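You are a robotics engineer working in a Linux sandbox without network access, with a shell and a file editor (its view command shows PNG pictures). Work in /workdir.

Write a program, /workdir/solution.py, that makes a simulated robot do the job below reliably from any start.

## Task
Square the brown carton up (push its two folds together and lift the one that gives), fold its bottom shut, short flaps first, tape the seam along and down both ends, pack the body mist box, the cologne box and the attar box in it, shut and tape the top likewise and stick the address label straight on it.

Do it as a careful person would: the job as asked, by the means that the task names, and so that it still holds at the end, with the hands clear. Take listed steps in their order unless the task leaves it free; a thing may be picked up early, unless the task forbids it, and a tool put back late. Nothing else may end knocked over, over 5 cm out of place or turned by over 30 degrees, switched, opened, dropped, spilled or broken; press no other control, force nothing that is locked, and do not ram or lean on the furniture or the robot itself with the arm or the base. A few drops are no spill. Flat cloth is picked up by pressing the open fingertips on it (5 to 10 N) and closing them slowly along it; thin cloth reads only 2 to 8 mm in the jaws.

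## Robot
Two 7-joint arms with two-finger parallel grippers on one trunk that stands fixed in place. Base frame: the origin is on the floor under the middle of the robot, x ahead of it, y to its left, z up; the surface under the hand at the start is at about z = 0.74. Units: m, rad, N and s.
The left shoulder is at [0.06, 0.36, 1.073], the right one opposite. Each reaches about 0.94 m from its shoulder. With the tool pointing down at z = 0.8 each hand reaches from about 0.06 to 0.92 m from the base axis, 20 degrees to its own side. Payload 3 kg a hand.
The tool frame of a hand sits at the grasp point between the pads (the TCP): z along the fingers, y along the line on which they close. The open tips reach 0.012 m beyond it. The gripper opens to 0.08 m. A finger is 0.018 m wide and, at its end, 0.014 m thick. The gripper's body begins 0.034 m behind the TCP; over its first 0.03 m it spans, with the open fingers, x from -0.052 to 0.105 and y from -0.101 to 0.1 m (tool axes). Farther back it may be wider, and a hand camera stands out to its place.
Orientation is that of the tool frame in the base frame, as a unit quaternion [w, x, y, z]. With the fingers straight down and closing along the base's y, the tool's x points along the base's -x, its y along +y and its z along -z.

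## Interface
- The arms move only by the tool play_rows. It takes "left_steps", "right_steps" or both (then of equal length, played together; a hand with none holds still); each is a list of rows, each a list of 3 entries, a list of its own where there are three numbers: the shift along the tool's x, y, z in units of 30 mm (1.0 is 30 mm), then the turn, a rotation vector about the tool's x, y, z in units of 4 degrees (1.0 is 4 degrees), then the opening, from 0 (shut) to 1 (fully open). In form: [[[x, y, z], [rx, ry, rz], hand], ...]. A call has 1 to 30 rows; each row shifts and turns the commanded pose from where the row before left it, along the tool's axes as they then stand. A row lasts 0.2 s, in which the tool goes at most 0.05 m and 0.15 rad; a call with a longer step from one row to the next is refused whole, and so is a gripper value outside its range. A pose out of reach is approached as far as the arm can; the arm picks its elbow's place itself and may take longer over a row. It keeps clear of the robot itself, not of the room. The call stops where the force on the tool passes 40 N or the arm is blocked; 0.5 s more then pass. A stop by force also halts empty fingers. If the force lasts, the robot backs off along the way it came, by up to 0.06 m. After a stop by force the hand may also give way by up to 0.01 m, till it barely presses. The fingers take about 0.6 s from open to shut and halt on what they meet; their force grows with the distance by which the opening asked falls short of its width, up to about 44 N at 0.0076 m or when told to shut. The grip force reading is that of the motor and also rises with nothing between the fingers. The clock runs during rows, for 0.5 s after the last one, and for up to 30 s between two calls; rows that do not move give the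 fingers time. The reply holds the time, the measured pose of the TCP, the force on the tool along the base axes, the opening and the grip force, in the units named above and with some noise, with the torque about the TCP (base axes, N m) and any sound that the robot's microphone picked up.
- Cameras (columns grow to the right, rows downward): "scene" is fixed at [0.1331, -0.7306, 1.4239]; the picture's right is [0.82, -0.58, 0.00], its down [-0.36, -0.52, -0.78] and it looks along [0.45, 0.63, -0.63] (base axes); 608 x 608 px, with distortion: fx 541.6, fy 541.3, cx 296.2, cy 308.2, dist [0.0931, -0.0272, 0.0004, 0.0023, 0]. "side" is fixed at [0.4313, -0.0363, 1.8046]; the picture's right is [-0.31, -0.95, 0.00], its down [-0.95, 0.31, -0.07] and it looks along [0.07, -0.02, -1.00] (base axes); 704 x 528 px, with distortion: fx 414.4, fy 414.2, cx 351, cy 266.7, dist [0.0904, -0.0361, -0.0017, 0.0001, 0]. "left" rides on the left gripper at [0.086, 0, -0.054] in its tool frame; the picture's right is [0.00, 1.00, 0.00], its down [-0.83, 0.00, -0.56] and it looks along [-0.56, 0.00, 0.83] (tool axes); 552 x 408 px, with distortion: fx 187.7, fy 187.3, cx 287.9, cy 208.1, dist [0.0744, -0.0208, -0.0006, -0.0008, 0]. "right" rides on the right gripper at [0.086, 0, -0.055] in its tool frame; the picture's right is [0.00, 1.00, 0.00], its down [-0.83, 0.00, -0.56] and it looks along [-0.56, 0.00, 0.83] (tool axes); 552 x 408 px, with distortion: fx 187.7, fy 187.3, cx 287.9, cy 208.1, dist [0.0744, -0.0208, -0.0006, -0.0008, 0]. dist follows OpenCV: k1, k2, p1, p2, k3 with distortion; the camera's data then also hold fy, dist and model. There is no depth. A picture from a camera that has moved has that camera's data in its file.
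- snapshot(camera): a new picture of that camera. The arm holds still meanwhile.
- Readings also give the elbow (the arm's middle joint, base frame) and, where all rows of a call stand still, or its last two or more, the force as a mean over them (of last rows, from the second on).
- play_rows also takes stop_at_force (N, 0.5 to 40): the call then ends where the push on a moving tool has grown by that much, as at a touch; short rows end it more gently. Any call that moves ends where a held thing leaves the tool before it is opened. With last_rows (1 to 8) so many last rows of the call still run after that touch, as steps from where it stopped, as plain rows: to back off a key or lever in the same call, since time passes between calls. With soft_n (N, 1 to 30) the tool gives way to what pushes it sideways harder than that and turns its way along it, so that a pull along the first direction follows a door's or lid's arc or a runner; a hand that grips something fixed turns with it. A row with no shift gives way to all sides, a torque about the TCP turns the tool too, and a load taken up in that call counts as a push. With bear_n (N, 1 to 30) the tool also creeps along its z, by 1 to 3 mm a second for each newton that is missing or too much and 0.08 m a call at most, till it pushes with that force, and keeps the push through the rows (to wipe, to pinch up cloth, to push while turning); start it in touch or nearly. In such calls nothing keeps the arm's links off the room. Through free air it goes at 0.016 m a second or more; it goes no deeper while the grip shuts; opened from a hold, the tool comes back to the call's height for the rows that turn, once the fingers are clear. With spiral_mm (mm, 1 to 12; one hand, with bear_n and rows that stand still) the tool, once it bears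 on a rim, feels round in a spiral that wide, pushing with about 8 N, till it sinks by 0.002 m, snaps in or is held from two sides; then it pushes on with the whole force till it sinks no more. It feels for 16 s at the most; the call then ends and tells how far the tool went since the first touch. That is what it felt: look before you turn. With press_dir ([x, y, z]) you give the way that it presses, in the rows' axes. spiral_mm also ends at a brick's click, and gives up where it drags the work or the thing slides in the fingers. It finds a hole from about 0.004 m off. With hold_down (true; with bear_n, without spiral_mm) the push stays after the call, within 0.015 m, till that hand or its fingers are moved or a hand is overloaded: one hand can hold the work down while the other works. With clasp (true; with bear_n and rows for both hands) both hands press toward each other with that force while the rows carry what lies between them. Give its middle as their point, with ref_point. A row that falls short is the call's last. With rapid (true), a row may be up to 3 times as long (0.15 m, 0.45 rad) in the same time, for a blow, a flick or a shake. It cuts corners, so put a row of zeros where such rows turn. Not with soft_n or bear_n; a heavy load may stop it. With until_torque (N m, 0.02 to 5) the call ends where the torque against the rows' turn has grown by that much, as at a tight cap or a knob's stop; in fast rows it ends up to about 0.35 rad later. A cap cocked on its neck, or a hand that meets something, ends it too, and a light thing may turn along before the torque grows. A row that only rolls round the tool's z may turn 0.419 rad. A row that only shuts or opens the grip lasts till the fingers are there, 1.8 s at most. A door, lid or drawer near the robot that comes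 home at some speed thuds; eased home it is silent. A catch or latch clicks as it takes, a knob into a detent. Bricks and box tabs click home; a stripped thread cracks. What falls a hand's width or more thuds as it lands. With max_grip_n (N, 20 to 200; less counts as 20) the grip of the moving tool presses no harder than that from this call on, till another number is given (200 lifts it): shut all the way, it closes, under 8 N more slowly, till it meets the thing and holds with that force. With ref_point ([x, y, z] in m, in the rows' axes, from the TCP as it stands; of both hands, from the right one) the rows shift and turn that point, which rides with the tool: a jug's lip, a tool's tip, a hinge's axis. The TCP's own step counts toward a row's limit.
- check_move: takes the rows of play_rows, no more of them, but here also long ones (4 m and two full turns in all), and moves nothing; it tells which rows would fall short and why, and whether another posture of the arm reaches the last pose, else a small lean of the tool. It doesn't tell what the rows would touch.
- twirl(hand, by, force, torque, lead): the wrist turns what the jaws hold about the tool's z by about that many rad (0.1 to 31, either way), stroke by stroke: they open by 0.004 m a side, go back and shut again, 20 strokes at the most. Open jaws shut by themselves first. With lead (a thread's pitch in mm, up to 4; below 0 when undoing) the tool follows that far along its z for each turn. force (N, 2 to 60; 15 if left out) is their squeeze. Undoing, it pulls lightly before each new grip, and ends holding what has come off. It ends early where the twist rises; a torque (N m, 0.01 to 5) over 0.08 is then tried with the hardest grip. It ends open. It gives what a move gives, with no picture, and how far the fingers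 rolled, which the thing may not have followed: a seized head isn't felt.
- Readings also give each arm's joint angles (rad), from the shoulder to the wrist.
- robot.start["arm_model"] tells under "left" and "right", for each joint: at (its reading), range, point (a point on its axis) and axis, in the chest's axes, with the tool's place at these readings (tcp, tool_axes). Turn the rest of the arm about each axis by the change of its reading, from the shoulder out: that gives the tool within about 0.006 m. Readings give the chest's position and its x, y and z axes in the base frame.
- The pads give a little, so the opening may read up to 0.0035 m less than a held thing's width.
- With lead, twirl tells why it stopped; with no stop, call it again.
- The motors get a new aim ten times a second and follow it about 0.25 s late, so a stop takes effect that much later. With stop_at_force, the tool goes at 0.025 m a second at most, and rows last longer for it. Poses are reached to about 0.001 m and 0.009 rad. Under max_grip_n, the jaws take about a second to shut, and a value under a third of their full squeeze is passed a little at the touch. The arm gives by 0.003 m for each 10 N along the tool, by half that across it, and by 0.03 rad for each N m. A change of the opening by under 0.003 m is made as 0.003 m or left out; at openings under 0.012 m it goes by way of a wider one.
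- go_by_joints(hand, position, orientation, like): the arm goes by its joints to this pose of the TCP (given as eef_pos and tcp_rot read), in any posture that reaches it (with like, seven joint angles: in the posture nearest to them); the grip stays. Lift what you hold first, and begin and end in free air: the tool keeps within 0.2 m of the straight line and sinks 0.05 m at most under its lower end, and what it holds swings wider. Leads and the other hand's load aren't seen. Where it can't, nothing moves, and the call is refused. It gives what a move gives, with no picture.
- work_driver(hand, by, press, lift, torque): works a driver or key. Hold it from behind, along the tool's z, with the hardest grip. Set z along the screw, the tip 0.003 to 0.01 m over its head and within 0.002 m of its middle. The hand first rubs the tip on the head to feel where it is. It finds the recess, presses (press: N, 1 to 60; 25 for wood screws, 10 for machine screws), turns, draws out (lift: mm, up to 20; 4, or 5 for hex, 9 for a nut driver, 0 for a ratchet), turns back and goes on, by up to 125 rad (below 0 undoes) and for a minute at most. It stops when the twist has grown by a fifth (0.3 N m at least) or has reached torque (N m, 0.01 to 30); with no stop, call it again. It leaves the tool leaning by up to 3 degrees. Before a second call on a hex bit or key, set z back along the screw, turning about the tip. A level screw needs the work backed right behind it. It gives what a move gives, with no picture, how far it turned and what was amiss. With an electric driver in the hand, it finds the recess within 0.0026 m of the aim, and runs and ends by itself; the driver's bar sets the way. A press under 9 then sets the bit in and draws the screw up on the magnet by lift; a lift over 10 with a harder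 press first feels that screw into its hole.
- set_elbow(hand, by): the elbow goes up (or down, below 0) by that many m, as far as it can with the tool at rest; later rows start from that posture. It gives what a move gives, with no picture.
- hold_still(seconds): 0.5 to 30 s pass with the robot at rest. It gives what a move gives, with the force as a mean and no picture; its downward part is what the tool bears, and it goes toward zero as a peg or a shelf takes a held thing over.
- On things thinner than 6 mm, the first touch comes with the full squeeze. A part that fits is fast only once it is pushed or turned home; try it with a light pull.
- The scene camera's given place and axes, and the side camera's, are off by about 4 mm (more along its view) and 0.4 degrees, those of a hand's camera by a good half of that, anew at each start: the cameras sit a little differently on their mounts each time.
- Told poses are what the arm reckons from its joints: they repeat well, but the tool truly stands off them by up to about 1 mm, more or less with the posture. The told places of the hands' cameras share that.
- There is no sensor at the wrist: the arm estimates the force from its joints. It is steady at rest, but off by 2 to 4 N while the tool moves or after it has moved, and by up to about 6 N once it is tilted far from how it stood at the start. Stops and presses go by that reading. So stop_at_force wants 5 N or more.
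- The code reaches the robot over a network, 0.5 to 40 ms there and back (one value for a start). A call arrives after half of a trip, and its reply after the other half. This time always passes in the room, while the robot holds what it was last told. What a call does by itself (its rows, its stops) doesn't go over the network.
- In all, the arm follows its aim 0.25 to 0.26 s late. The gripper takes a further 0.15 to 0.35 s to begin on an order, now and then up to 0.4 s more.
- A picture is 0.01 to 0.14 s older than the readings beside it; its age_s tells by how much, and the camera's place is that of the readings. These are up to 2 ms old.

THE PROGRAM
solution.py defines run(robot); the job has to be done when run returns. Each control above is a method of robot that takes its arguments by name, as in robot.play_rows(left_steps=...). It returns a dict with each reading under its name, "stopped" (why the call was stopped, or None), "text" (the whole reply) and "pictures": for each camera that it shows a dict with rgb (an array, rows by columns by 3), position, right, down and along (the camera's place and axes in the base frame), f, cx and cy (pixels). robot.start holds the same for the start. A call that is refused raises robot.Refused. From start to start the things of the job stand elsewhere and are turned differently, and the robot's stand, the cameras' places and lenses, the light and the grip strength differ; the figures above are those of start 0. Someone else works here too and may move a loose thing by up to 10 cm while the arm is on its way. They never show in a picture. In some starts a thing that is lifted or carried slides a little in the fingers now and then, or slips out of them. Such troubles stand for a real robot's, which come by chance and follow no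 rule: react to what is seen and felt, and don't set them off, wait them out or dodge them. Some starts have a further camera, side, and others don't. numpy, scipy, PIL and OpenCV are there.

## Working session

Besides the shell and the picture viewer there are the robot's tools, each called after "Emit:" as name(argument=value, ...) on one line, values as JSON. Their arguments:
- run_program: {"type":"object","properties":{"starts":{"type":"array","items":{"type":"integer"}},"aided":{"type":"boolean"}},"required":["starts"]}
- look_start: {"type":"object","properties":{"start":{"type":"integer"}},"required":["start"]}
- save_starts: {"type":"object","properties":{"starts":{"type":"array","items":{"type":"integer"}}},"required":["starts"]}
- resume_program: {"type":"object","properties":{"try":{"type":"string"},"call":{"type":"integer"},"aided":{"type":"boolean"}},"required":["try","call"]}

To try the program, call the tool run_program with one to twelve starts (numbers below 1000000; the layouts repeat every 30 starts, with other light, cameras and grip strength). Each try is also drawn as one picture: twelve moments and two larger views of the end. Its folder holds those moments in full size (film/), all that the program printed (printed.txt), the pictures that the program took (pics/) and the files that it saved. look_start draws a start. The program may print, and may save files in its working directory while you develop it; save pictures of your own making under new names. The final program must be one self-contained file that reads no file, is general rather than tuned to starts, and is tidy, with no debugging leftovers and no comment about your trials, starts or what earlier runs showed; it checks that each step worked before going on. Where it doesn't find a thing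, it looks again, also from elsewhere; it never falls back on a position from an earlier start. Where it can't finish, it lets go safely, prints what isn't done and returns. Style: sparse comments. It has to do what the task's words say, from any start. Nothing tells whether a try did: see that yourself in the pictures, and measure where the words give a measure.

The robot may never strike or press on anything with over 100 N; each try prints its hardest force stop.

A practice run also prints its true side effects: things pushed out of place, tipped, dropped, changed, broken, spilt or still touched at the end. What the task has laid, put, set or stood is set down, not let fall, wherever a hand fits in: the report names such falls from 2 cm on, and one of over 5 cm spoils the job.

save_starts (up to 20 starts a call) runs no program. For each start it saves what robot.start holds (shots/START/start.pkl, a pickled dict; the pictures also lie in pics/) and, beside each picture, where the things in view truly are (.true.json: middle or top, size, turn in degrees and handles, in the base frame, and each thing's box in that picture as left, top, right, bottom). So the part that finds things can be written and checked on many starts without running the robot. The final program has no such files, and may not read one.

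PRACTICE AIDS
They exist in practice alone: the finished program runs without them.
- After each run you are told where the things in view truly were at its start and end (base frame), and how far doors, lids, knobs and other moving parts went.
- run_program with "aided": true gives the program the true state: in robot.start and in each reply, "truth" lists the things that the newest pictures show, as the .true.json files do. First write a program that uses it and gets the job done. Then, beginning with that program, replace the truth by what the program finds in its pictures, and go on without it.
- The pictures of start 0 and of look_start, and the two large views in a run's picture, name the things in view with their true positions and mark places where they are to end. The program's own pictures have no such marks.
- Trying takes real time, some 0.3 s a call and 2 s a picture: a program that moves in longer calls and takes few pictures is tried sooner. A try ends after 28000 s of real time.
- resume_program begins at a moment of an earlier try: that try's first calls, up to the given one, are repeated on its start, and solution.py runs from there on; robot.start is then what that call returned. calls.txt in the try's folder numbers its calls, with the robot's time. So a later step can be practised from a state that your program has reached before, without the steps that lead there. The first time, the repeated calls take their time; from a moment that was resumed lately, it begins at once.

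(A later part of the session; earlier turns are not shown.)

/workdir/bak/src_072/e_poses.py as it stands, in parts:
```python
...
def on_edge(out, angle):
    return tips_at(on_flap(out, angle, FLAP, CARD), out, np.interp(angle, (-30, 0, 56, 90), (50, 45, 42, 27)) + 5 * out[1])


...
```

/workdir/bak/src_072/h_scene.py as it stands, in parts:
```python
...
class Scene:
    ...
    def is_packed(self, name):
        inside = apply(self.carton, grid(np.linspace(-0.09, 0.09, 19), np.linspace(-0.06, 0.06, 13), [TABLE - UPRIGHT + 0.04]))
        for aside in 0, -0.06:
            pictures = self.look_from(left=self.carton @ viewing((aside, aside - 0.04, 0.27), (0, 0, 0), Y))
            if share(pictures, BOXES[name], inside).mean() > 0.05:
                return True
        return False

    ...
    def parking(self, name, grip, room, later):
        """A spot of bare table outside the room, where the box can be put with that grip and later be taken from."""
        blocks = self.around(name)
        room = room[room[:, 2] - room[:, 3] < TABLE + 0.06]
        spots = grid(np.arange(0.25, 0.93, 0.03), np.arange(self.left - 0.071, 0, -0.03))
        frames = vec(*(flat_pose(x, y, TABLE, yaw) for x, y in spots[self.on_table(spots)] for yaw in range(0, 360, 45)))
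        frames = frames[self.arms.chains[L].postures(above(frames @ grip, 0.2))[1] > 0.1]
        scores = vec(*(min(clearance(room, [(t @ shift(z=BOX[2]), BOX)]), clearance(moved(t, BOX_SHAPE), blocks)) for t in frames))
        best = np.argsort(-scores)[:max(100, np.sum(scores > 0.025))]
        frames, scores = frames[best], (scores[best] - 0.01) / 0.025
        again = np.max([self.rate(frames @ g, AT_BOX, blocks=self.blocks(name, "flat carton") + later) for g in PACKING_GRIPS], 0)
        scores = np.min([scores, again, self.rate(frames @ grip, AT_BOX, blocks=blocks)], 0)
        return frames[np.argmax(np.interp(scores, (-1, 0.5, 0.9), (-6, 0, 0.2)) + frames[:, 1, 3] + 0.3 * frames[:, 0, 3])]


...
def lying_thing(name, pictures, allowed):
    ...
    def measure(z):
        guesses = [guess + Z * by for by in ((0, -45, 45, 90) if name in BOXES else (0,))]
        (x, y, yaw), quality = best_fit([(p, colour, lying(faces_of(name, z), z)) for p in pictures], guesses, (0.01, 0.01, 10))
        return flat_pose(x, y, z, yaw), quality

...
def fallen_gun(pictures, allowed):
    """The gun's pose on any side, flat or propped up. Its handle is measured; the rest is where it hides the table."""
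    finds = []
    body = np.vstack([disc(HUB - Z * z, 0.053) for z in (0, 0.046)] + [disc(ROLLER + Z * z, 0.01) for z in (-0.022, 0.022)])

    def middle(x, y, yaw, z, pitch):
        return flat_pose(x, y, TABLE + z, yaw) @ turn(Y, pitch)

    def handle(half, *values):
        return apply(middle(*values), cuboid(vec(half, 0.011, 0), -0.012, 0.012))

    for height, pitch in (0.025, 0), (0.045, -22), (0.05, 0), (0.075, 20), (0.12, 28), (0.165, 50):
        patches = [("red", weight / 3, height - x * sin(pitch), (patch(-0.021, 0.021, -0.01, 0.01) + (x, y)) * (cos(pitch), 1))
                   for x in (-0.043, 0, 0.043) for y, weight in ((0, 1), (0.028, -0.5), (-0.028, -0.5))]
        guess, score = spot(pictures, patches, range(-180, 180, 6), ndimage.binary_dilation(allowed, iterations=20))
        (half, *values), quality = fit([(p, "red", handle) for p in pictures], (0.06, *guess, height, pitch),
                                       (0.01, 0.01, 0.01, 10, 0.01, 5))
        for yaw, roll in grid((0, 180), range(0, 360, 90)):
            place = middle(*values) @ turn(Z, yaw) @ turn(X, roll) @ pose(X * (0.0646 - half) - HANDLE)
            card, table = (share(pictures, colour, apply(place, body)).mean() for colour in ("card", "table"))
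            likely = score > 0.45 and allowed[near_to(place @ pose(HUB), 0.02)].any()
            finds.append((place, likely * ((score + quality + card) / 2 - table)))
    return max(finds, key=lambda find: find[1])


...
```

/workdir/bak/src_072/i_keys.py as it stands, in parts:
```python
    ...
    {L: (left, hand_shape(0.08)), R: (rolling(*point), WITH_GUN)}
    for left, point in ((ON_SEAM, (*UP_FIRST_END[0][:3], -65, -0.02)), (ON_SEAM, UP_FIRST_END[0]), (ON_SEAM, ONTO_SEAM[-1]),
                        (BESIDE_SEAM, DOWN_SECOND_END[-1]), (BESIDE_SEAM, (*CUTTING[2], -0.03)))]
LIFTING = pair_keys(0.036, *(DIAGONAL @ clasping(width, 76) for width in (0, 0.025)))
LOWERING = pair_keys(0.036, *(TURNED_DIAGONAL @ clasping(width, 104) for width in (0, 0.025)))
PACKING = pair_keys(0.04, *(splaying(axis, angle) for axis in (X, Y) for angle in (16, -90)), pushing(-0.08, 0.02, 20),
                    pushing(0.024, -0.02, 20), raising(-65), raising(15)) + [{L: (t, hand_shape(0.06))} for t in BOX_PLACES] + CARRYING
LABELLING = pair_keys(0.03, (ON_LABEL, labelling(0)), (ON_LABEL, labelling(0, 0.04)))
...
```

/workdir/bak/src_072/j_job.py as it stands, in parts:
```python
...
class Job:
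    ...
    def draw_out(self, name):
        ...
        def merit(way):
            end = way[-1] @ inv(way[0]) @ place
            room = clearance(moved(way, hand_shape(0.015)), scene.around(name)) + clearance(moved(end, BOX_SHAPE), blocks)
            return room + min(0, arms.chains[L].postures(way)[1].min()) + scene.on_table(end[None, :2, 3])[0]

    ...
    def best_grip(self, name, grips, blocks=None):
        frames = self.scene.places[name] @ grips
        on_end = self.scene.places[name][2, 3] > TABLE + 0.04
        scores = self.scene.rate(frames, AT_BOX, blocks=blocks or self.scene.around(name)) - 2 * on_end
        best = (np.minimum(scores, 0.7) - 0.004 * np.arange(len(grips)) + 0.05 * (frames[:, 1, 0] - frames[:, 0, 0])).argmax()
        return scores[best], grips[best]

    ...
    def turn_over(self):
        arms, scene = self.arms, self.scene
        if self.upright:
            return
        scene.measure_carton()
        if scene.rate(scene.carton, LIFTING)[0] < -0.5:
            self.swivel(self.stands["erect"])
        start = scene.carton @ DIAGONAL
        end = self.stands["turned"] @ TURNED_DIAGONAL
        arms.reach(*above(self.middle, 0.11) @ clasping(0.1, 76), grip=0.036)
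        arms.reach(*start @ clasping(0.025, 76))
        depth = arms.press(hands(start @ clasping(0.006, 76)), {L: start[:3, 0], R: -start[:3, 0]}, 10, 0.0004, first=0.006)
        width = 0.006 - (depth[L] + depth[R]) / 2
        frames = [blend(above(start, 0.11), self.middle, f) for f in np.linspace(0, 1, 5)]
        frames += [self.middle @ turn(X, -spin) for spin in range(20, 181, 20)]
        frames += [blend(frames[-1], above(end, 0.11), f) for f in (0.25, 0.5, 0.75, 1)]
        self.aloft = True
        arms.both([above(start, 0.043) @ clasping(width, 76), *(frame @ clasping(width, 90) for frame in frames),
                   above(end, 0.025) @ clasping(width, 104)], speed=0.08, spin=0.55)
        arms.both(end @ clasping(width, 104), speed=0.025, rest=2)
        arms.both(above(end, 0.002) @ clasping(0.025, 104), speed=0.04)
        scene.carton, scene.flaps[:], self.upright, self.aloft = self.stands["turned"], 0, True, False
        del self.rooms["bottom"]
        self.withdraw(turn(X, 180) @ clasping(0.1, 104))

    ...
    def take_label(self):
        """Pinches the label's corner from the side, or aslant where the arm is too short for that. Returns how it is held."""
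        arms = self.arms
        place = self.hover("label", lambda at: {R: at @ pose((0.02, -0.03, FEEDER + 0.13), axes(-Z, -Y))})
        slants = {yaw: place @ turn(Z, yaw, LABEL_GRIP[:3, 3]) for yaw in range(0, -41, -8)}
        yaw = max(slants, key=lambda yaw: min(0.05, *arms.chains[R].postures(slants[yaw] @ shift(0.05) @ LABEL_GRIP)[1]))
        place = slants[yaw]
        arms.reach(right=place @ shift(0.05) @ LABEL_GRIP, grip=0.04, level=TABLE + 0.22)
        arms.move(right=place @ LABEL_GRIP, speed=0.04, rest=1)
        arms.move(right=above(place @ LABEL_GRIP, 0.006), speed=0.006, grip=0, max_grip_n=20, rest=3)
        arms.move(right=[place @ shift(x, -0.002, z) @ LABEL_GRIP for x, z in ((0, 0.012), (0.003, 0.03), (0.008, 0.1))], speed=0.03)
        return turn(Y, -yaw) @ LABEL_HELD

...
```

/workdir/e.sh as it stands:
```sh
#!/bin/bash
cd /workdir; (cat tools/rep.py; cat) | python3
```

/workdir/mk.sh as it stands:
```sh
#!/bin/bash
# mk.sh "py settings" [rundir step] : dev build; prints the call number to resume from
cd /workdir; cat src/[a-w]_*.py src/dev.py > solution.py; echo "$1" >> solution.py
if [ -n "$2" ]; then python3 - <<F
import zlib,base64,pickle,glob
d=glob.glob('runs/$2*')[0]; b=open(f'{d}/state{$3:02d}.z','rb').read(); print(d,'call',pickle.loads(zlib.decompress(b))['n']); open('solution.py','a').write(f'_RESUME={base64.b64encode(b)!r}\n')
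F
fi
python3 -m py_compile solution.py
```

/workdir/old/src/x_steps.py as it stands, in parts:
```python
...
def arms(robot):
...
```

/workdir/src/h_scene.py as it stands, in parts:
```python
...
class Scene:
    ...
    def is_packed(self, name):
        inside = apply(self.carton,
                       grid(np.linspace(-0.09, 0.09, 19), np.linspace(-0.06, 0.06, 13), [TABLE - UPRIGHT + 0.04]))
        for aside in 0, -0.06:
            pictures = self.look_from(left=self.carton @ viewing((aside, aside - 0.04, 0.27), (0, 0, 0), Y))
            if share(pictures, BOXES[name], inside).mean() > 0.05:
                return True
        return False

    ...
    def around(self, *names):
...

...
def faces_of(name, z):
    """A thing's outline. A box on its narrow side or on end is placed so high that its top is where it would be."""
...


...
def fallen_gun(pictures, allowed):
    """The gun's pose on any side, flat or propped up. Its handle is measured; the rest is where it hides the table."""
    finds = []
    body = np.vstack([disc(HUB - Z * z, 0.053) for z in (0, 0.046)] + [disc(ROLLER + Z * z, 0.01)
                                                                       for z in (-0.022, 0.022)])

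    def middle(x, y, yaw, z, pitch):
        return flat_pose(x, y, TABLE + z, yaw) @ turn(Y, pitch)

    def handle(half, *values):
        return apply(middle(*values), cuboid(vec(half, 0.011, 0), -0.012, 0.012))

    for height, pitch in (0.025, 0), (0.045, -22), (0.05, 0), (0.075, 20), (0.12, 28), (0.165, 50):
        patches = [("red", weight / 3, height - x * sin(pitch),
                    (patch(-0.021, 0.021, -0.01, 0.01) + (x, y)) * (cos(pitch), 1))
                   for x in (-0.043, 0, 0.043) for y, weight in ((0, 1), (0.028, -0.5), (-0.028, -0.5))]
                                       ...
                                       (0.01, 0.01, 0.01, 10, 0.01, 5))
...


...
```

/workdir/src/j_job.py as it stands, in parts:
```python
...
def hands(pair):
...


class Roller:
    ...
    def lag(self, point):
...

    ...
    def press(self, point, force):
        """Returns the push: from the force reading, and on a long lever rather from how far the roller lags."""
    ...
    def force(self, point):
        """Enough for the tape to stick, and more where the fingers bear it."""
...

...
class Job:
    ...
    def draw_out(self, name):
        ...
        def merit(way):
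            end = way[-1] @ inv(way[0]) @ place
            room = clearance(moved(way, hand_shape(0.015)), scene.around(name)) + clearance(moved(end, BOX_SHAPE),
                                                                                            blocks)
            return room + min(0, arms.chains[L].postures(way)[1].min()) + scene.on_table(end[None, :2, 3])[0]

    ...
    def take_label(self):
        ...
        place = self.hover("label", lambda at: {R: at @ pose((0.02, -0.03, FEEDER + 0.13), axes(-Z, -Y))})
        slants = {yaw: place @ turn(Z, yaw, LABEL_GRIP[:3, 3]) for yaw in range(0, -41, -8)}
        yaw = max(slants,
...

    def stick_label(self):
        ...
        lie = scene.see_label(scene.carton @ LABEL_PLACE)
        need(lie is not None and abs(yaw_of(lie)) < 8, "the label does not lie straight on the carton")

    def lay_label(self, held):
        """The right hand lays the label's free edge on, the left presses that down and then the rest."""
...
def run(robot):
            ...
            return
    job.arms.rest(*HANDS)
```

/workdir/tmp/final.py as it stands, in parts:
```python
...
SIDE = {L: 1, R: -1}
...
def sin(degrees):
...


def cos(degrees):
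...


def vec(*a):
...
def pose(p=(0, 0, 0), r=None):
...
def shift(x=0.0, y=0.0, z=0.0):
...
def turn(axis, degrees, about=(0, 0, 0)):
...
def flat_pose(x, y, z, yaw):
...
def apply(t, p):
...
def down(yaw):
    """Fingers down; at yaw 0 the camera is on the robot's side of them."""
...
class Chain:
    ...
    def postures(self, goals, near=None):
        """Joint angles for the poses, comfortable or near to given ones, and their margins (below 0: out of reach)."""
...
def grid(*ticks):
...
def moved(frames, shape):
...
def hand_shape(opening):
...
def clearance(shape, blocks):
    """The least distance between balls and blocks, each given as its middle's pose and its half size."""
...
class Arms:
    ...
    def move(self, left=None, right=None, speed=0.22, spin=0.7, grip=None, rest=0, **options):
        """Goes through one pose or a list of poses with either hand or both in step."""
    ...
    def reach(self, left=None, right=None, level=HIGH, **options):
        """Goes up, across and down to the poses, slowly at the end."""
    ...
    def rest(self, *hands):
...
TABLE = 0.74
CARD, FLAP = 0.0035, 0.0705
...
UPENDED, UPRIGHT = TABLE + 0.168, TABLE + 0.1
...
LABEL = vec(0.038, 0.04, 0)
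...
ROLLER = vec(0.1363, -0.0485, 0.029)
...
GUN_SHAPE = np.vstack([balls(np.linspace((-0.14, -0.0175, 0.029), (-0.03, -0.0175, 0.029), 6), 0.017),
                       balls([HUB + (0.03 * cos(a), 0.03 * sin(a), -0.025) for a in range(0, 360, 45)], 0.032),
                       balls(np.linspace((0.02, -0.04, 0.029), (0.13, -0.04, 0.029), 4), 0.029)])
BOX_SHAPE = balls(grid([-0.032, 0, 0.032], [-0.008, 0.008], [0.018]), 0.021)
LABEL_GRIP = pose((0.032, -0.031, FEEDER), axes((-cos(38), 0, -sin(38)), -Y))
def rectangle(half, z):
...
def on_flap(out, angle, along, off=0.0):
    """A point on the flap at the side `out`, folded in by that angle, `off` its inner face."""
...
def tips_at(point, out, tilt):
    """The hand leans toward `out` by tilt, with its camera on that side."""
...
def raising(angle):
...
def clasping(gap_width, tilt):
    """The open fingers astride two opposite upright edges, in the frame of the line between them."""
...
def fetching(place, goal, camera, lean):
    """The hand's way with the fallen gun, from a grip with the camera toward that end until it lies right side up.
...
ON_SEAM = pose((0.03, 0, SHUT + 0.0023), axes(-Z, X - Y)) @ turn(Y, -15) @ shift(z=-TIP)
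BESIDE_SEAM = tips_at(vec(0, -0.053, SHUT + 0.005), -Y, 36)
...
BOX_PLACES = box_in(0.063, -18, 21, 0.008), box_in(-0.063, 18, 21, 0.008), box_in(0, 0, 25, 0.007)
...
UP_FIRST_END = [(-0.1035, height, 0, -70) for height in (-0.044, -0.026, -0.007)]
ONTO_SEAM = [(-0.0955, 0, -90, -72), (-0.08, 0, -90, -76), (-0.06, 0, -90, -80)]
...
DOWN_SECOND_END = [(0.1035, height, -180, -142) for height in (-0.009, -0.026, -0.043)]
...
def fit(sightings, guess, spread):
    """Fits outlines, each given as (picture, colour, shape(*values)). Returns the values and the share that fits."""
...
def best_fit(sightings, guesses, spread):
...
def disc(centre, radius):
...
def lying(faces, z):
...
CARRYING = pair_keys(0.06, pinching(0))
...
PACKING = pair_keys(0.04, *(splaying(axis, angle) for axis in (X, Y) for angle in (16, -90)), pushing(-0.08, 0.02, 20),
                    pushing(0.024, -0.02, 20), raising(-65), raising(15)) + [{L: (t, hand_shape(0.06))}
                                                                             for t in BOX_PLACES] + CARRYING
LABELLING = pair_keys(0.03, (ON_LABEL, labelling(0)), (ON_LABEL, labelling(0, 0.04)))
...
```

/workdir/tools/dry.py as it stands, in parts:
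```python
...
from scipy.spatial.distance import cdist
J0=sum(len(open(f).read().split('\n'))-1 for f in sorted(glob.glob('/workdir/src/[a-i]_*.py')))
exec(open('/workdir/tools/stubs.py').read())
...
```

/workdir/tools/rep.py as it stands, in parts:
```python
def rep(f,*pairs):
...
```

```bash
cd /workdir && python3 - <<'E'
import re
def sub(f,old,new):
    p='/workdir/src/'+f; s=open(p).read(); pat=r'\s+'.join(map(re.escape,old.split())); m=re.findall(pat,s); assert len(m)==1,(old,len(m)); open(p,'w').write(re.sub(pat,lambda _:new,s))
sub('c_arms.py','''other = [self.aim[h][1, 3] for h in HANDS if h not in hands] self.reach(**{h: pose((0.48, SIDE[h] * (0.33 + max(SIDE[h] * y for y in [0] + other)), 1.1), down(-45 * SIDE[h])) for h in hands})''',
'''aside = 0.33 + max([0] + [-SIDE[h] * self.aim[h][1, 3] for h in HANDS if h not in hands])
        self.reach(**{h: pose((0.48, SIDE[h] * aside, 1.1), down(-45 * SIDE[h])) for h in hands})''')
sub('e_poses.py','''return tips_at(on_flap(out, angle, FLAP, CARD), out, np.interp(angle, (-30, 0, 56, 90), (50, 45, 42, 27)) + 5 * out[1])''',
'''tilt = np.interp(angle, (-30, 0, 56, 90), (50, 45, 42, 27)) + 5 * out[1]
    return tips_at(on_flap(out, angle, FLAP, CARD), out, tilt)''')
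sub('h_scene.py','''inside = apply(self.carton, grid(np.linspace(-0.09, 0.09, 19), np.linspace(-0.06, 0.06, 13), [TABLE - UPRIGHT + 0.04]))''',
'''inside = grid(np.linspace(-0.09, 0.09, 19), np.linspace(-0.06, 0.06, 13), [TABLE - UPRIGHT + 0.04])''')
sub('h_scene.py','BOXES[name], inside)','BOXES[name], apply(self.carton, inside))')
sub('h_scene.py','''outline = rectangle(LABEL, 0)[None] (x, y, yaw), quality = fit([(picture, "white", lambda x, y, yaw: apply(frame @ flat_pose(x, y, 0, yaw), outline))], (0, 0, 0), (0.01, 0.01, 10))''',
'''sighting = picture, "white", lambda x, y, yaw: apply(frame @ flat_pose(x, y, 0, yaw), [rectangle(LABEL, 0)])
        (x, y, yaw), quality = fit([sighting], (0, 0, 0), (0.01, 0.01, 10))''')
sub('h_scene.py','''return frames[np.argmax(np.interp(scores, (-1, 0.5, 0.9), (-6, 0, 0.2)) + frames[:, 1, 3] + 0.3 * frames[:, 0, 3])]''',
'''far_left = frames[:, 1, 3] + 0.3 * frames[:, 0, 3]
        return frames[np.argmax(np.interp(scores, (-1, 0.5, 0.9), (-6, 0, 0.2)) + far_left)]''')
sub('h_scene.py','''(x, y, yaw), quality = best_fit([(p, colour, lying(faces_of(name, z), z)) for p in pictures], guesses, (0.01, 0.01, 10))''',
'''sightings = [(p, colour, lying(faces_of(name, z), z)) for p in pictures]
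        (x, y, yaw), quality = best_fit(sightings, guesses, (0.01, 0.01, 10))''')
sub('h_scene.py','''for z in (0, 0.046)] + [disc(ROLLER + Z * z, 0.01) for z in (-0.022, 0.022)])''','''for z in (0, 0.046)]
                     + [disc(ROLLER + Z * z, 0.01) for z in (-0.022, 0.022)])''')
sub('i_keys.py','''(*UP_FIRST_END[0][:3], -65, -0.02)), (ON_SEAM, UP_FIRST_END[0]), (ON_SEAM, ONTO_SEAM[-1]), (BESIDE_SEAM, DOWN_SECOND_END[-1]), (BESIDE_SEAM''','''(*UP_FIRST_END[0][:3], -65, -0.02)), (ON_SEAM, UP_FIRST_END[0]),
                        (ON_SEAM, ONTO_SEAM[-1]), (BESIDE_SEAM, DOWN_SECOND_END[-1]),
                        (BESIDE_SEAM''')
sub('i_keys.py','''raising(15)) + [{L: (t, hand_shape(0.06))} for t in BOX_PLACES] + CARRYING''','''raising(15)) + [
    {L: (t, hand_shape(0.06))} for t in BOX_PLACES] + CARRYING''')
sub('j_job.py','''push = np.average([self.idle - arms.force(R), (self.lag(point) - self.slack) / give], 0, [0.0007 ** 2, give ** 2]) push = push @ self.carton[:3, :3] @ vec(cos(point[2]), 0, sin(point[2]))''',
'''pushes = self.idle - arms.force(R), (self.lag(point) - self.slack) / give
        facing = self.carton[:3, :3] @ vec(cos(point[2]), 0, sin(point[2]))
        push = np.average(pushes, 0, [0.0007 ** 2, give ** 2]) @ facing''')
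sub('j_job.py','''scene.around(name)) + clearance(moved(end, BOX_SHAPE), blocks)''','''scene.around(name))
            room += clearance(moved(end, BOX_SHAPE), blocks)''')
sub('j_job.py','''goals.sort(key=lambda goal: clearance(moved([goal, goal @ shift(0.17 * (place[2, 2] < 0))], GUN_SHAPE), blocks) < 0) grip, *way = max((fetching(place, goal, camera, lean) for goal in goals for lean in (0, 22) for camera in (-X, X)), key=''',
'''room = moved([pose(), shift(0.17 * (place[2, 2] < 0))], GUN_SHAPE)
            goals.sort(key=lambda goal: clearance(moved(goal, room), blocks) < 0)
            ways = [fetching(place, goal, camera, lean) for goal in goals for lean in (0, 22) for camera in (-X, X)]
            grip, *way = max(ways, key=''')
sub('j_job.py','''best = (np.minimum(scores, 0.7) - 0.004 * np.arange(len(grips)) + 0.05 * (frames[:, 1, 0] - frames[:, 0, 0])).argmax()''',
'''liking = 0.05 * (frames[:, 1, 0] - frames[:, 0, 0]) - 0.004 * np.arange(len(grips))
        best = (np.minimum(scores, 0.7) + liking).argmax()''')
sub('j_job.py','''frames = vec(*(flat_pose(scene.near + x, y, TABLE, yaw) for x, y, yaw in grid((0.1, 0.125, 0.15, 0.18, 0.22), np.arange(-0.25, 0.11, 0.04), (-100, -90, -80))))''',
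'''spots = grid((0.1, 0.125, 0.15, 0.18, 0.22), np.arange(-0.25, 0.11, 0.04), (-100, -90, -80))
        frames = vec(*(flat_pose(scene.near + x, y, TABLE, yaw) for x, y, yaw in spots))''')
sub('j_job.py','''depth = arms.press(hands(start @ clasping(0.006, 76)), {L: start[:3, 0], R: -start[:3, 0]}, 10, 0.0004, first=0.006)''',
'''inward = {L: start[:3, 0], R: -start[:3, 0]}
        depth = arms.press(hands(start @ clasping(0.006, 76)), inward, 10, 0.0004, first=0.006)''')
sub('j_job.py','''yaw = max(slants, key=lambda yaw: min(0.05, *arms.chains[R].postures(slants[yaw] @ shift(0.05) @ LABEL_GRIP)[1])) place = slants[yaw]''',
'''margins = arms.chains[R].postures([t @ shift(0.05) @ LABEL_GRIP for _, t in slants])[1]
        yaw, place = slants[np.minimum(0.05, margins).argmax()]''')
sub('j_job.py','''slants = {yaw: place @ turn(Z, yaw, LABEL_GRIP[:3, 3]) for yaw in range(0, -41, -8)}''','''slants = [(yaw, place @ turn(Z, yaw, LABEL_GRIP[:3, 3])) for yaw in range(0, -41, -8)]''')
sub('j_job.py','''arms.move(right=[place @ shift(x, -0.002, z) @ LABEL_GRIP for x, z in ((0, 0.012), (0.003, 0.03), (0.008, 0.1))], speed=0.03)''',
'''peeling = [place @ shift(x, -0.002, z) @ LABEL_GRIP for x, z in ((0, 0.012), (0.003, 0.03), (0.008, 0.1))]
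        arms.move(right=peeling, speed=0.03)''')
E
cat src/[a-w]_*.py > tmp/final.py; awk 'length>120' tmp/final.py; OMP_NUM_THREADS=1 python3 tools/dry.py 0 26 19 5; ./mk.sh "_FAILS=10; _PEEK=(3,11)"
```

```text
== 0 near 0.27 t=869 calls=429 pics=63 jumps=29 cpu=27 b(0.46,-0.02,-149)0.9 e(0.46,-0.02,-144)1.0 p(0.52,0.07,-149)1.0 t(0.50,0.10,-176)1.0 t(0.48,0.07,-84)1.0
== 26 near 0.53 t=868 calls=428 pics=65 jumps=25 cpu=24 b(0.65,0.04,-200)0.7 e(0.65,-0.08,-128)1.0 p(0.60,0.14,-139)1.0 t(0.60,-0.08,-200)0.6 t(0.60,-0.08,-84)1.0
== 19 near 0.22 t=879 calls=433 pics=63 jumps=35 cpu=26 b(0.34,-0.12,-120)0.4 e(0.40,0.03,-120)1.0 p(0.47,0.15,-152)0.8 t(0.45,0.18,-179)0.8 t(0.40,0.03,-81)1.0
  3.fold_long:530<shut ARMS=6
== 5 near 0.23 t=879 calls=432 pics=63 jumps=31 cpu=27 b(0.42,-0.03,-144)0.5 e(0.38,0.06,-128)1.0 p(0.48,0.19,-152)0.8 t(0.45,0.21,-176)0.8 t(0.42,0.05,-81)1.0
```

```bash
cd /workdir && ./e.sh <<'E'
rep('j_job.py','''            return
    job.arms.rest(*HANDS)
''','''            return
''','''"the label does not lie straight on the carton")
''','''"the label does not lie straight on the carton")
        arms.rest(*HANDS)
''')
E
./mk.sh "_FAILS=10; _PEEK=(3,11)"; cp -r src bak/src_073
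```

```text
(no output)
```

Emit:
run_program(starts=[100,101,102,103,104,105,106,107,108,109], aided=true)

```text
start 100: the program ran to its end; ended at 943 s after 535 calls; force stops 0; side effects: body mist box was let fall 2 cm into its place; cologne box was let fall 2 cm into its place; attar box was let fall 2 cm into its place; picture: runs/073_start100/film.png
truly, at the start (base frame, m): body mist box middle [0.408, -0.001, 0.758], turned -92.0 degrees; brown carton inside top [0.365, -0.17, 0.813], turned -75.0 degrees; cologne box middle [0.586, 0.098, 0.758], turned 40.0 degrees; attar box middle [0.429, 0.108, 0.758], turned -41.0 degrees; address label middle [0.638, -0.062, 0.815], turned -102.0 degrees; brown carton back top flap middle [0.528, -0.27, 0.751], turned to 0.0 degrees (shut 90.0, open 0.0); brown carton right top flap middle [0.532, -0.3, 0.744], turned to -0.0 degrees (shut 90.0, open 0.0); brown carton back wall middle [0.445, -0.293, 0.751], turned to 178.0 degrees (shut 90.0, open 0.0); brown carton right wall middle [0.453, -0.322, 0.744], turned to 2.0 degrees (shut 90.0, open 0.0); brown carton front top flap middle [0.492, -0.135, 0.742], turned to 0.0 degrees (shut 90.0, open 0.0); brown carton right bottom flap middle [0.373, -0.344, 0.744], turned to -0.0 degrees (shut 90.0, open 0.0); brown carton back bottom flap middle [0.362, -0.315, 0.751], turned to 0.0 degrees (shut 90.0, open 0.0); carton leaflet middle [0.88, -0.363, 0.873], turned -95.0 degrees; red tape gun middle [0.534, -0.572, 0.769], turned -10.0 degrees; brown carton left top flap middle [0.48, -0.107, 0.748], turned to 0.0 degrees (shut 90.0, open 0.0); label feeder middle [0.681, -0.07, 0.777], turned -102.0 degrees
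truly, at the end (base frame, m): brown carton middle [0.488, 0.012, 0.792], turned -165.0 degrees; body mist box middle [0.415, 0.076, 0.765], turned -168.0 degrees; brown carton inside top [0.47, 0.082, 0.748], turned -165.0 degrees; cologne box middle [0.523, 0.101, 0.765], turned 19.0 degrees; attar box middle [0.467, 0.093, 0.761], turned 14.0 degrees; address label middle [0.478, 0.051, 0.845], turned -76.0 degrees; brown carton back top flap middle [0.46, 0.117, 0.843], turned to 90.3 degrees (shut 90.0, open 0.0); brown carton left top flap middle [0.534, 0.099, 0.839], turned to 90.0 degrees (shut 90.0, open 0.0); brown carton back wall middle [0.451, 0.151, 0.792], turned to 90.1 degrees (shut 90.0, open 0.0); brown carton right top flap middle [0.406, 0.065, 0.839], turned to 90.0 degrees (shut 90.0, open 0.0); brown carton front top flap middle [0.479, 0.047, 0.843], turned to 90.3 degrees (shut 90.0, open 0.0); brown carton left wall middle [0.568, 0.108, 0.792], turned to 89.9 degrees (shut 90.0, open 0.0); brown carton back bottom flap middle [0.46, 0.117, 0.742], turned to 90.0 degrees (shut 90.0, open 0.0); red tape gun middle [0.538, -0.572, 0.769], turned -11.0 degrees; brown carton right wall middle [0.371, 0.056, 0.792], turned to 89.9 degrees (shut 90.0, open 0.0); brown carton left bottom flap middle [0.534, 0.099, 0.745], turned to 89.7 degrees (shut 90.0, open 0.0)
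truly, parts that move: brown carton back top flap turns from 90 (shut) to 0 (open) degrees: 0 at the start, -79.1 to 90.3 on the way, 90.3 at the end; brown carton right top flap turns from 90 (shut) to 0 (open) degrees: -0 at the start, -97.9 to 140.6 on the way, 90 at the end; brown carton back wall turns from 90 (shut) to 0 (open) degrees: 178 at the start, 45 to 178 on the way, 90.1 at the end; brown carton right wall turns from 90 (shut) to 0 (open) degrees: 2 at the start, 2 to 135 on the way, 89.9 at the end; brown carton front top flap turns from 90 (shut) to 0 (open) degrees: 0 at the start, -79.3 to 90.3 on the way, 90.3 at the end; brown carton right bottom flap turns from 90 (shut) to 0 (open) degrees: -0 at the start, -0 to 154.4 on the way, 89.7 at the end; brown carton back bottom flap turns from 90 (shut) to 0 (open) degrees: 0 at the start, 0 to 90.4 on the way, 90 at the end; brown carton left top flap turns from 90 (shut) to 0 (open) degrees: 0 at the start, -97.4 to 140.7 on the way, 90 at the end

start 101: the program ran to its end; ended at 976 s after 527 calls; force stops 0; side effects: none; picture: runs/073_start101/film.png
truly, at the start (base frame, m): brown carton middle [0.421, -0.121, 0.742], turned -95.0 degrees; body mist box middle [0.349, 0.096, 0.758], turned 69.0 degrees; brown carton inside top [0.377, -0.117, 0.813], turned -95.0 degrees; cologne box middle [0.524, 0.059, 0.758], turned 87.0 degrees; attar box middle [0.379, 0.224, 0.758], turned 108.0 degrees; address label middle [0.638, 0.04, 0.815], turned -90.0 degrees; brown carton front top flap middle [0.507, -0.129, 0.742], turned to 0.0 degrees (shut 90.0, open 0.0); brown carton left top flap middle [0.506, -0.099, 0.748], turned to 0.0 degrees (shut 90.0,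 open 0.0); brown carton back top flap middle [0.494, -0.268, 0.751], turned to 0.0 degrees (shut 90.0, open 0.0); brown carton left wall middle [0.424, -0.091, 0.748], turned to 2.0 degrees (shut 90.0, open 0.0); brown carton right top flap middle [0.487, -0.298, 0.744], turned to -0.0 degrees (shut 90.0, open 0.0); brown carton back wall middle [0.408, -0.26, 0.751], turned to 178.0 degrees (shut 90.0, open 0.0); brown carton right wall middle [0.405, -0.29, 0.744], turned to 2.0 degrees (shut 90.0, open 0.0); label feeder middle [0.681, 0.04, 0.777], turned -90.0 degrees; brown carton left bottom flap middle [0.342, -0.083, 0.748], turned to 0.0 degrees (shut 90.0, open 0.0); brown carton front bottom flap middle [0.335, -0.113, 0.742], turned to 0.0 degrees (shut 90.0, open 0.0)
truly, at the end (base frame, m): brown carton middle [0.489, 0.109, 0.792], turned 179.0 degrees; body mist box middle [0.437, 0.187, 0.765], turned -2.0 degrees; brown carton inside top [0.49, 0.18, 0.748], turned 179.0 degrees; cologne box middle [0.546, 0.181, 0.765], turned 4.0 degrees; attar box middle [0.49, 0.191, 0.761], turned 179.0 degrees; address label middle [0.492, 0.148, 0.845], turned -92.0 degrees; brown carton back top flap middle [0.491, 0.217, 0.843], turned to 90.3 degrees (shut 90.0, open 0.0); brown carton right top flap middle [0.424, 0.181, 0.839], turned to 89.9 degrees (shut 90.0, open 0.0); brown carton left top flap middle [0.557, 0.179, 0.839], turned to 89.9 degrees (shut 90.0, open 0.0); brown carton back wall middle [0.492, 0.252, 0.792], turned to 90.0 degrees (shut 90.0, open 0.0); brown carton front top flap middle [0.49, 0.144, 0.843], turned to 90.3 degrees (shut 90.0, open 0.0); brown carton right wall middle [0.389, 0.182, 0.792], turned to 90.0 degrees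 (shut 90.0, open 0.0); brown carton left wall middle [0.592, 0.179, 0.792], turned to 90.0 degrees (shut 90.0, open 0.0); brown carton back bottom flap middle [0.491, 0.217, 0.742], turned to 90.0 degrees (shut 90.0, open 0.0); red tape gun middle [0.517, -0.506, 0.769], turned 9.0 degrees; brown carton left bottom flap middle [0.557, 0.179, 0.745], turned to 89.7 degrees (shut 90.0, open 0.0)
truly, parts that move: brown carton front top flap turns from 90 (shut) to 0 (open) degrees: 0 at the start, -79.1 to 90.4 on the way, 90.3 at the end; brown carton left top flap turns from 90 (shut) to 0 (open) degrees: 0 at the start, -97 to 140.8 on the way, 89.9 at the end; brown carton back top flap turns from 90 (shut) to 0 (open) degrees: 0 at the start, -79.1 to 90.3 on the way, 90.3 at the end; brown carton left wall turns from 90 (shut) to 0 (open) degrees: 2 at the start, 2 to 135 on the way, 90 at the end; brown carton right top flap turns from 90 (shut) to 0 (open) degrees: -0 at the start, -97.5 to 140.6 on the way, 89.9 at the end; brown carton back wall turns from 90 (shut) to 0 (open) degrees: 178 at the start, 45 to 178 on the way, 90 at the end; brown carton right wall turns from 90 (shut) to 0 (open) degrees: 2 at the start, 2 to 135 on the way, 90 at the end; brown carton left bottom flap turns from 90 (shut) to 0 (open) degrees: 0 at the start, 0 to 154.8 on the way, 89.7 at the end

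start 102: the program ran to its end; ended at 986 s after 543 calls; force stops 0; side effects: body mist box was let fall 2 cm into its place; cologne box was let fall 2 cm into its place; picture: runs/073_start102/film.png
truly, at the start (base frame, m): body mist box middle [0.31, 0.092, 0.758], turned -124.0 degrees; brown carton inside top [0.313, -0.121, 0.813], turned -92.0 degrees; cologne box middle [0.472, 0.125, 0.758], turned -6.0 degrees; attar box middle [0.6, 0.212, 0.758], turned 97.0 degrees; address label middle [0.556, -0.081, 0.815], turned -84.0 degrees; brown carton back top flap middle [0.438, -0.266, 0.751], turned to 0.0 degrees (shut 90.0, open 0.0); brown carton right top flap middle [0.433, -0.296, 0.744], turned to -0.0 degrees (shut 90.0, open 0.0); carton leaflet middle [0.803, -0.255, 0.873], turned -89.0 degrees; red tape gun middle [0.492, -0.5, 0.769], turned -6.0 degrees; label feeder middle [0.599, -0.076, 0.777], turned -84.0 degrees; brown carton back wall middle [0.352, -0.262, 0.751], turned to 178.0 degrees (shut 90.0, open 0.0); brown carton right wall middle [0.351, -0.293, 0.744], turned to 2.0 degrees (shut 90.0, open 0.0); brown carton front top flap middle [0.444, -0.126, 0.742], turned to 0.0 degrees (shut 90.0, open 0.0); brown carton left top flap middle [0.441, -0.096, 0.748], turned to 0.0 degrees (shut 90.0, open 0.0); brown carton left wall middle [0.359, -0.092, 0.748], turned to 2.0 degrees (shut 90.0, open 0.0); brown carton back bottom flap middle [0.266, -0.259, 0.751], turned to 0.0 degrees (shut 90.0, open 0.0)
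truly, at the end (base frame, m): brown carton middle [0.475, 0.01, 0.792], turned -171.0 degrees; body mist box middle [0.41, 0.077, 0.765], turned -175.0 degrees; brown carton inside top [0.464, 0.081, 0.748], turned -171.0 degrees; cologne box middle [0.519, 0.093, 0.765], turned -168.0 degrees; attar box middle [0.463, 0.088, 0.761], turned 8.0 degrees; address label middle [0.471, 0.049, 0.845], turned -82.0 degrees; brown carton back top flap middle [0.459, 0.117, 0.843], turned to 90.3 degrees (shut 90.0, open 0.0); brown carton back wall middle [0.453, 0.152, 0.792], turned to 90.1 degrees (shut 90.0, open 0.0); brown carton left top flap middle [0.529, 0.091, 0.839], turned to 90.0 degrees (shut 90.0, open 0.0); brown carton right top flap middle [0.399, 0.071, 0.839], turned to 90.0 degrees (shut 90.0, open 0.0); red tape gun middle [0.519, -0.501, 0.769], turned -6.0 degrees; brown carton front top flap middle [0.469, 0.045, 0.843], turned to 90.3 degrees (shut 90.0, open 0.0); brown carton left wall middle [0.565, 0.097, 0.792], turned to 89.9 degrees (shut 90.0, open 0.0); brown carton back bottom flap middle [0.459, 0.117, 0.742], turned to 90.0 degrees (shut 90.0, open 0.0); brown carton right wall middle [0.363, 0.066, 0.792], turned to 89.9 degrees (shut 90.0, open 0.0); carton leaflet middle [0.803, -0.255, 0.873], turned -89.0 degrees
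truly, parts that move: brown carton back top flap turns from 90 (shut) to 0 (open) degrees: 0 at the start, -77.9 to 90.4 on the way, 90.3 at the end; brown carton right top flap turns from 90 (shut) to 0 (open) degrees: -0 at the start, -97.7 to 140.7 on the way, 90 at the end; brown carton back wall turns from 90 (shut) to 0 (open) degrees: 178 at the start, 45 to 178 on the way, 90.1 at the end; brown carton right wall turns from 90 (shut) to 0 (open) degrees: 2 at the start, 2 to 135 on the way, 89.9 at the end; brown carton front top flap turns from 90 (shut) to 0 (open) degrees: 0 at the start, -79.1 to 90.4 on the way, 90.3 at the end; brown carton left top flap turns from 90 (shut) to 0 (open) degrees: 0 at the start, -97.6 to 140.8 on the way, 90 at the end; brown carton left wall turns from 90 (shut) to 0 (open) degrees: 2 at the start, 2 to 135 on the way, 89.9 at the end; brown carton back bottom flap turns from 90 (shut) to 0 (open) degrees: 0 at the start, -1.4 to 90.4 on the way, 90 at the end

start 103: the program ran to its end; ended at 957 s after 528 calls; force stops 0; side effects: none; picture: runs/073_start103/film.png
truly, at the start (base frame, m): brown carton middle [0.447, -0.113, 0.742], turned -93.0 degrees; body mist box middle [0.374, 0.103, 0.758], turned 26.0 degrees; brown carton inside top [0.402, -0.111, 0.813], turned -93.0 degrees; cologne box middle [0.481, 0.102, 0.758], turned 171.0 degrees; attar box middle [0.411, 0.231, 0.758], turned 61.0 degrees; address label middle [0.619, -0.048, 0.815], turned -107.0 degrees; brown carton back top flap middle [0.525, -0.257, 0.751], turned to 0.0 degrees (shut 90.0, open 0.0); brown carton right top flap middle [0.52, -0.287, 0.744], turned to -0.0 degrees (shut 90.0, open 0.0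); brown carton back wall middle [0.439, -0.253, 0.751], turned to 178.0 degrees (shut 90.0, open 0.0); brown carton right wall middle [0.437, -0.283, 0.744], turned to 2.0 degrees (shut 90.0, open 0.0); red tape gun middle [0.585, -0.521, 0.769], turned -2.0 degrees; brown carton front top flap middle [0.533, -0.118, 0.742], turned to 0.0 degrees (shut 90.0, open 0.0); label feeder middle [0.66, -0.06, 0.777], turned -107.0 degrees; brown carton left top flap middle [0.531, -0.087, 0.748], turned to 0.0 degrees (shut 90.0, open 0.0); carton leaflet middle [0.92, -0.24, 0.873], turned -95.0 degrees; brown carton back bottom flap middle [0.353, -0.248, 0.751], turned to 0.0 degrees (shut 90.0, open 0.0)
truly, at the end (base frame, m): brown carton middle [0.508, 0.029, 0.792], turned -179.0 degrees; body mist box middle [0.453, 0.106, 0.765], turned -1.0 degrees; brown carton inside top [0.507, 0.101, 0.748], turned -179.0 degrees; cologne box middle [0.562, 0.102, 0.765], turned -175.0 degrees; attar box middle [0.505, 0.115, 0.761], turned 180.0 degrees; address label middle [0.508, 0.067, 0.845], turned -90.0 degrees; brown carton back top flap middle [0.506, 0.137, 0.843], turned to 90.3 degrees (shut 90.0, open 0.0); brown carton back wall middle [0.506, 0.173, 0.792], turned to 90.1 degrees (shut 90.0, open 0.0); brown carton right top flap middle [0.44, 0.1, 0.839], turned to 89.9 degrees (shut 90.0, open 0.0); brown carton left top flap middle [0.573, 0.102, 0.839], turned to 89.9 degrees (shut 90.0, open 0.0); brown carton front top flap middle [0.507, 0.065, 0.843], turned to 90.3 degrees (shut 90.0, open 0.0); brown carton right wall middle [0.405, 0.1, 0.792], turned to 89.9 degrees (shut 90.0, open 0.0); brown carton left wall middle [0.608, 0.103, 0.792],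 turned to 89.9 degrees (shut 90.0, open 0.0); red tape gun middle [0.587, -0.522, 0.769], turned -3.0 degrees; brown carton back bottom flap middle [0.506, 0.137, 0.742], turned to 90.0 degrees (shut 90.0, open 0.0); brown carton left bottom flap middle [0.573, 0.102, 0.745], turned to 89.7 degrees (shut 90.0, open 0.0)
truly, parts that move: brown carton back top flap turns from 90 (shut) to 0 (open) degrees: 0 at the start, -78.7 to 90.3 on the way, 90.3 at the end; brown carton right top flap turns from 90 (shut) to 0 (open) degrees: -0 at the start, -97.8 to 140.7 on the way, 89.9 at the end; brown carton back wall turns from 90 (shut) to 0 (open) degrees: 178 at the start, 45 to 178 on the way, 90.1 at the end; brown carton right wall turns from 90 (shut) to 0 (open) degrees: 2 at the start, 2 to 135 on the way, 89.9 at the end; brown carton front top flap turns from 90 (shut) to 0 (open) degrees: 0 at the start, -79.6 to 90.3 on the way, 90.3 at the end; brown carton left top flap turns from 90 (shut) to 0 (open) degrees: 0 at the start, -97.7 to 140.7 on the way, 89.9 at the end; brown carton back bottom flap turns from 90 (shut) to 0 (open) degrees: 0 at the start, -0.7 to 90.4 on the way, 90 at the end; brown carton right bottom flap turns from 90 (shut) to 0 (open) degrees: -0 at the start, -0 to 153.1 on the way, 89.7 at the end

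start 104: the program ran to its end; ended at 989 s after 538 calls; force stops 0; side effects: body mist box was let fall 2 cm into its place; cologne box was let fall 2 cm into its place; attar box was let fall 2 cm into its place; picture: runs/073_start104/film.png
truly, at the start (base frame, m): brown carton middle [0.479, -0.077, 0.742], turned -96.0 degrees; body mist box middle [0.333, 0.146, 0.758], turned 177.0 degrees; brown carton inside top [0.434, -0.072, 0.813], turned -96.0 degrees; cologne box middle [0.485, 0.117, 0.758], turned -125.0 degrees; attar box middle [0.475, 0.289, 0.758], turned 69.0 degrees; address label middle [0.616, 0.124, 0.815], turned -64.0 degrees; brown carton back wall middle [0.463, -0.216, 0.751], turned to 178.0 degrees (shut 90.0, open 0.0); brown carton back top flap middle [0.549, -0.225, 0.751], turned to 0.0 degrees (shut 90.0, open 0.0); brown carton front top flap middle [0.564, -0.086, 0.742], turned to 0.0 degrees (shut 90.0, open 0.0); brown carton left wall middle [0.482, -0.047, 0.748], turned to 2.0 degrees (shut 90.0, open 0.0); brown carton back bottom flap middle [0.377, -0.206, 0.751], turned to 0.0 degrees (shut 90.0, open 0.0); brown carton left top flap middle [0.564, -0.056, 0.748], turned to 0.0 degrees (shut 90.0, open 0.0); brown carton front bottom flap middle [0.393, -0.067, 0.742], turned to 0.0 degrees (shut 90.0, open 0.0); brown carton left bottom flap middle [0.4, -0.038, 0.748], turned to 0.0 degrees (shut 90.0, open 0.0); carton leaflet middle [0.809, -0.249, 0.873], turned -79.0 degrees; red tape gun middle [0.451, -0.485, 0.769], turned 13.0 degrees
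truly, at the end (base frame, m): brown carton middle [0.426, 0.139, 0.792], turned -171.0 degrees; body mist box middle [0.361, 0.209, 0.765], turned 8.0 degrees; brown carton inside top [0.415, 0.21, 0.748], turned -171.0 degrees; cologne box middle [0.47, 0.222, 0.765], turned -165.0 degrees; attar box middle [0.412, 0.224, 0.761], turned -170.0 degrees; address label middle [0.421, 0.178, 0.845], turned -81.0 degrees; brown carton back top flap middle [0.409, 0.246, 0.843], turned to 90.3 degrees (shut 90.0, open 0.0); brown carton left top flap middle [0.48, 0.221, 0.839], turned to 89.9 degrees (shut 90.0, open 0.0); brown carton front top flap middle [0.421, 0.175, 0.843], turned to 90.3 degrees (shut 90.0, open 0.0); brown carton right top flap middle [0.35, 0.2, 0.839], turned to 90.0 degrees (shut 90.0, open 0.0); brown carton back wall middle [0.403, 0.281, 0.792], turned to 90.1 degrees (shut 90.0, open 0.0); brown carton left wall middle [0.515, 0.226, 0.792], turned to 89.9 degrees (shut 90.0, open 0.0); red tape gun middle [0.455, -0.485, 0.769], turned 13.0 degrees; brown carton left bottom flap middle [0.48, 0.221, 0.745], turned to 89.7 degrees (shut 90.0, open 0.0); brown carton right wall middle [0.314, 0.194, 0.792], turned to 89.9 degrees (shut 90.0, open 0.0); brown carton back bottom flap middle [0.409, 0.246, 0.742], turned to 90.0 degrees (shut 90.0, open 0.0)
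truly, parts that move: brown carton back wall turns from 90 (shut) to 0 (open) degrees: 178 at the start, 45 to 178 on the way, 90.1 at the end; brown carton back top flap turns from 90 (shut) to 0 (open) degrees: 0 at the start, -80.2 to 90.4 on the way, 90.3 at the end; brown carton front top flap turns from 90 (shut) to 0 (open) degrees: 0 at the start, -78.6 to 90.4 on the way, 90.3 at the end; brown carton left wall turns from 90 (shut) to 0 (open) degrees: 2 at the start, 2 to 135 on the way, 89.9 at the end; brown carton back bottom flap turns from 90 (shut) to 0 (open) degrees: 0 at the start, -0.1 to 90.4 on the way, 90 at the end; brown carton left top flap turns from 90 (shut) to 0 (open) degrees: 0 at the start, -97.9 to 140.8 on the way, 89.9 at the end; brown carton front bottom flap turns from 90 (shut) to 0 (open) degrees: 0 at the start, -0.2 to 90.4 on the way, 90 at the end; brown carton left bottom flap turns from 90 (shut) to 0 (open) degrees: 0 at the start, 0 to 154.7 on the way, 89.7 at the end

start 105: the program ran to its end; ended at 1114 s after 598 calls; force stops 0; side effects: body mist box was let fall 2 cm into its place; attar box was let fall 2 cm into its place; picture: runs/073_start105/film.png
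truly, at the start (base frame, m): brown carton middle [0.408, -0.138, 0.742], turned -108.0 degrees; body mist box middle [0.32, 0.148, 0.758], turned -119.0 degrees; brown carton inside top [0.365, -0.124, 0.813], turned -108.0 degrees; cologne box middle [0.439, 0.115, 0.758], turned 179.0 degrees; attar box middle [0.406, 0.275, 0.758], turned 40.0 degrees; address label middle [0.605, -0.003, 0.815], turned -88.0 degrees; brown carton front top flap middle [0.49, -0.164, 0.742], turned to 0.0 degrees (shut 90.0, open 0.0); brown carton left top flap middle [0.495, -0.134, 0.748], turned to 0.0 degrees (shut 90.0, open 0.0); brown carton back top flap middle [0.448, -0.297, 0.751], turned to 0.0 degrees (shut 90.0, open 0.0); carton leaflet middle [0.879, -0.303, 0.873], turned -93.0 degrees; red tape gun middle [0.488, -0.456, 0.769], turned 19.0 degrees; brown carton right top flap middle [0.435, -0.325, 0.744], turned to -0.0 degrees (shut 90.0, open 0.0); label feeder middle [0.648, -0.001, 0.777], turned -88.0 degrees; brown carton left wall middle [0.417, -0.109, 0.748], turned to 2.0 degrees (shut 90.0, open 0.0); brown carton back wall middle [0.365, -0.271, 0.751], turned to 178.0 degrees (shut 90.0, open 0.0); brown carton right wall middle [0.356, -0.3, 0.744], turned to 2.0 degrees (shut 90.0, open 0.0)
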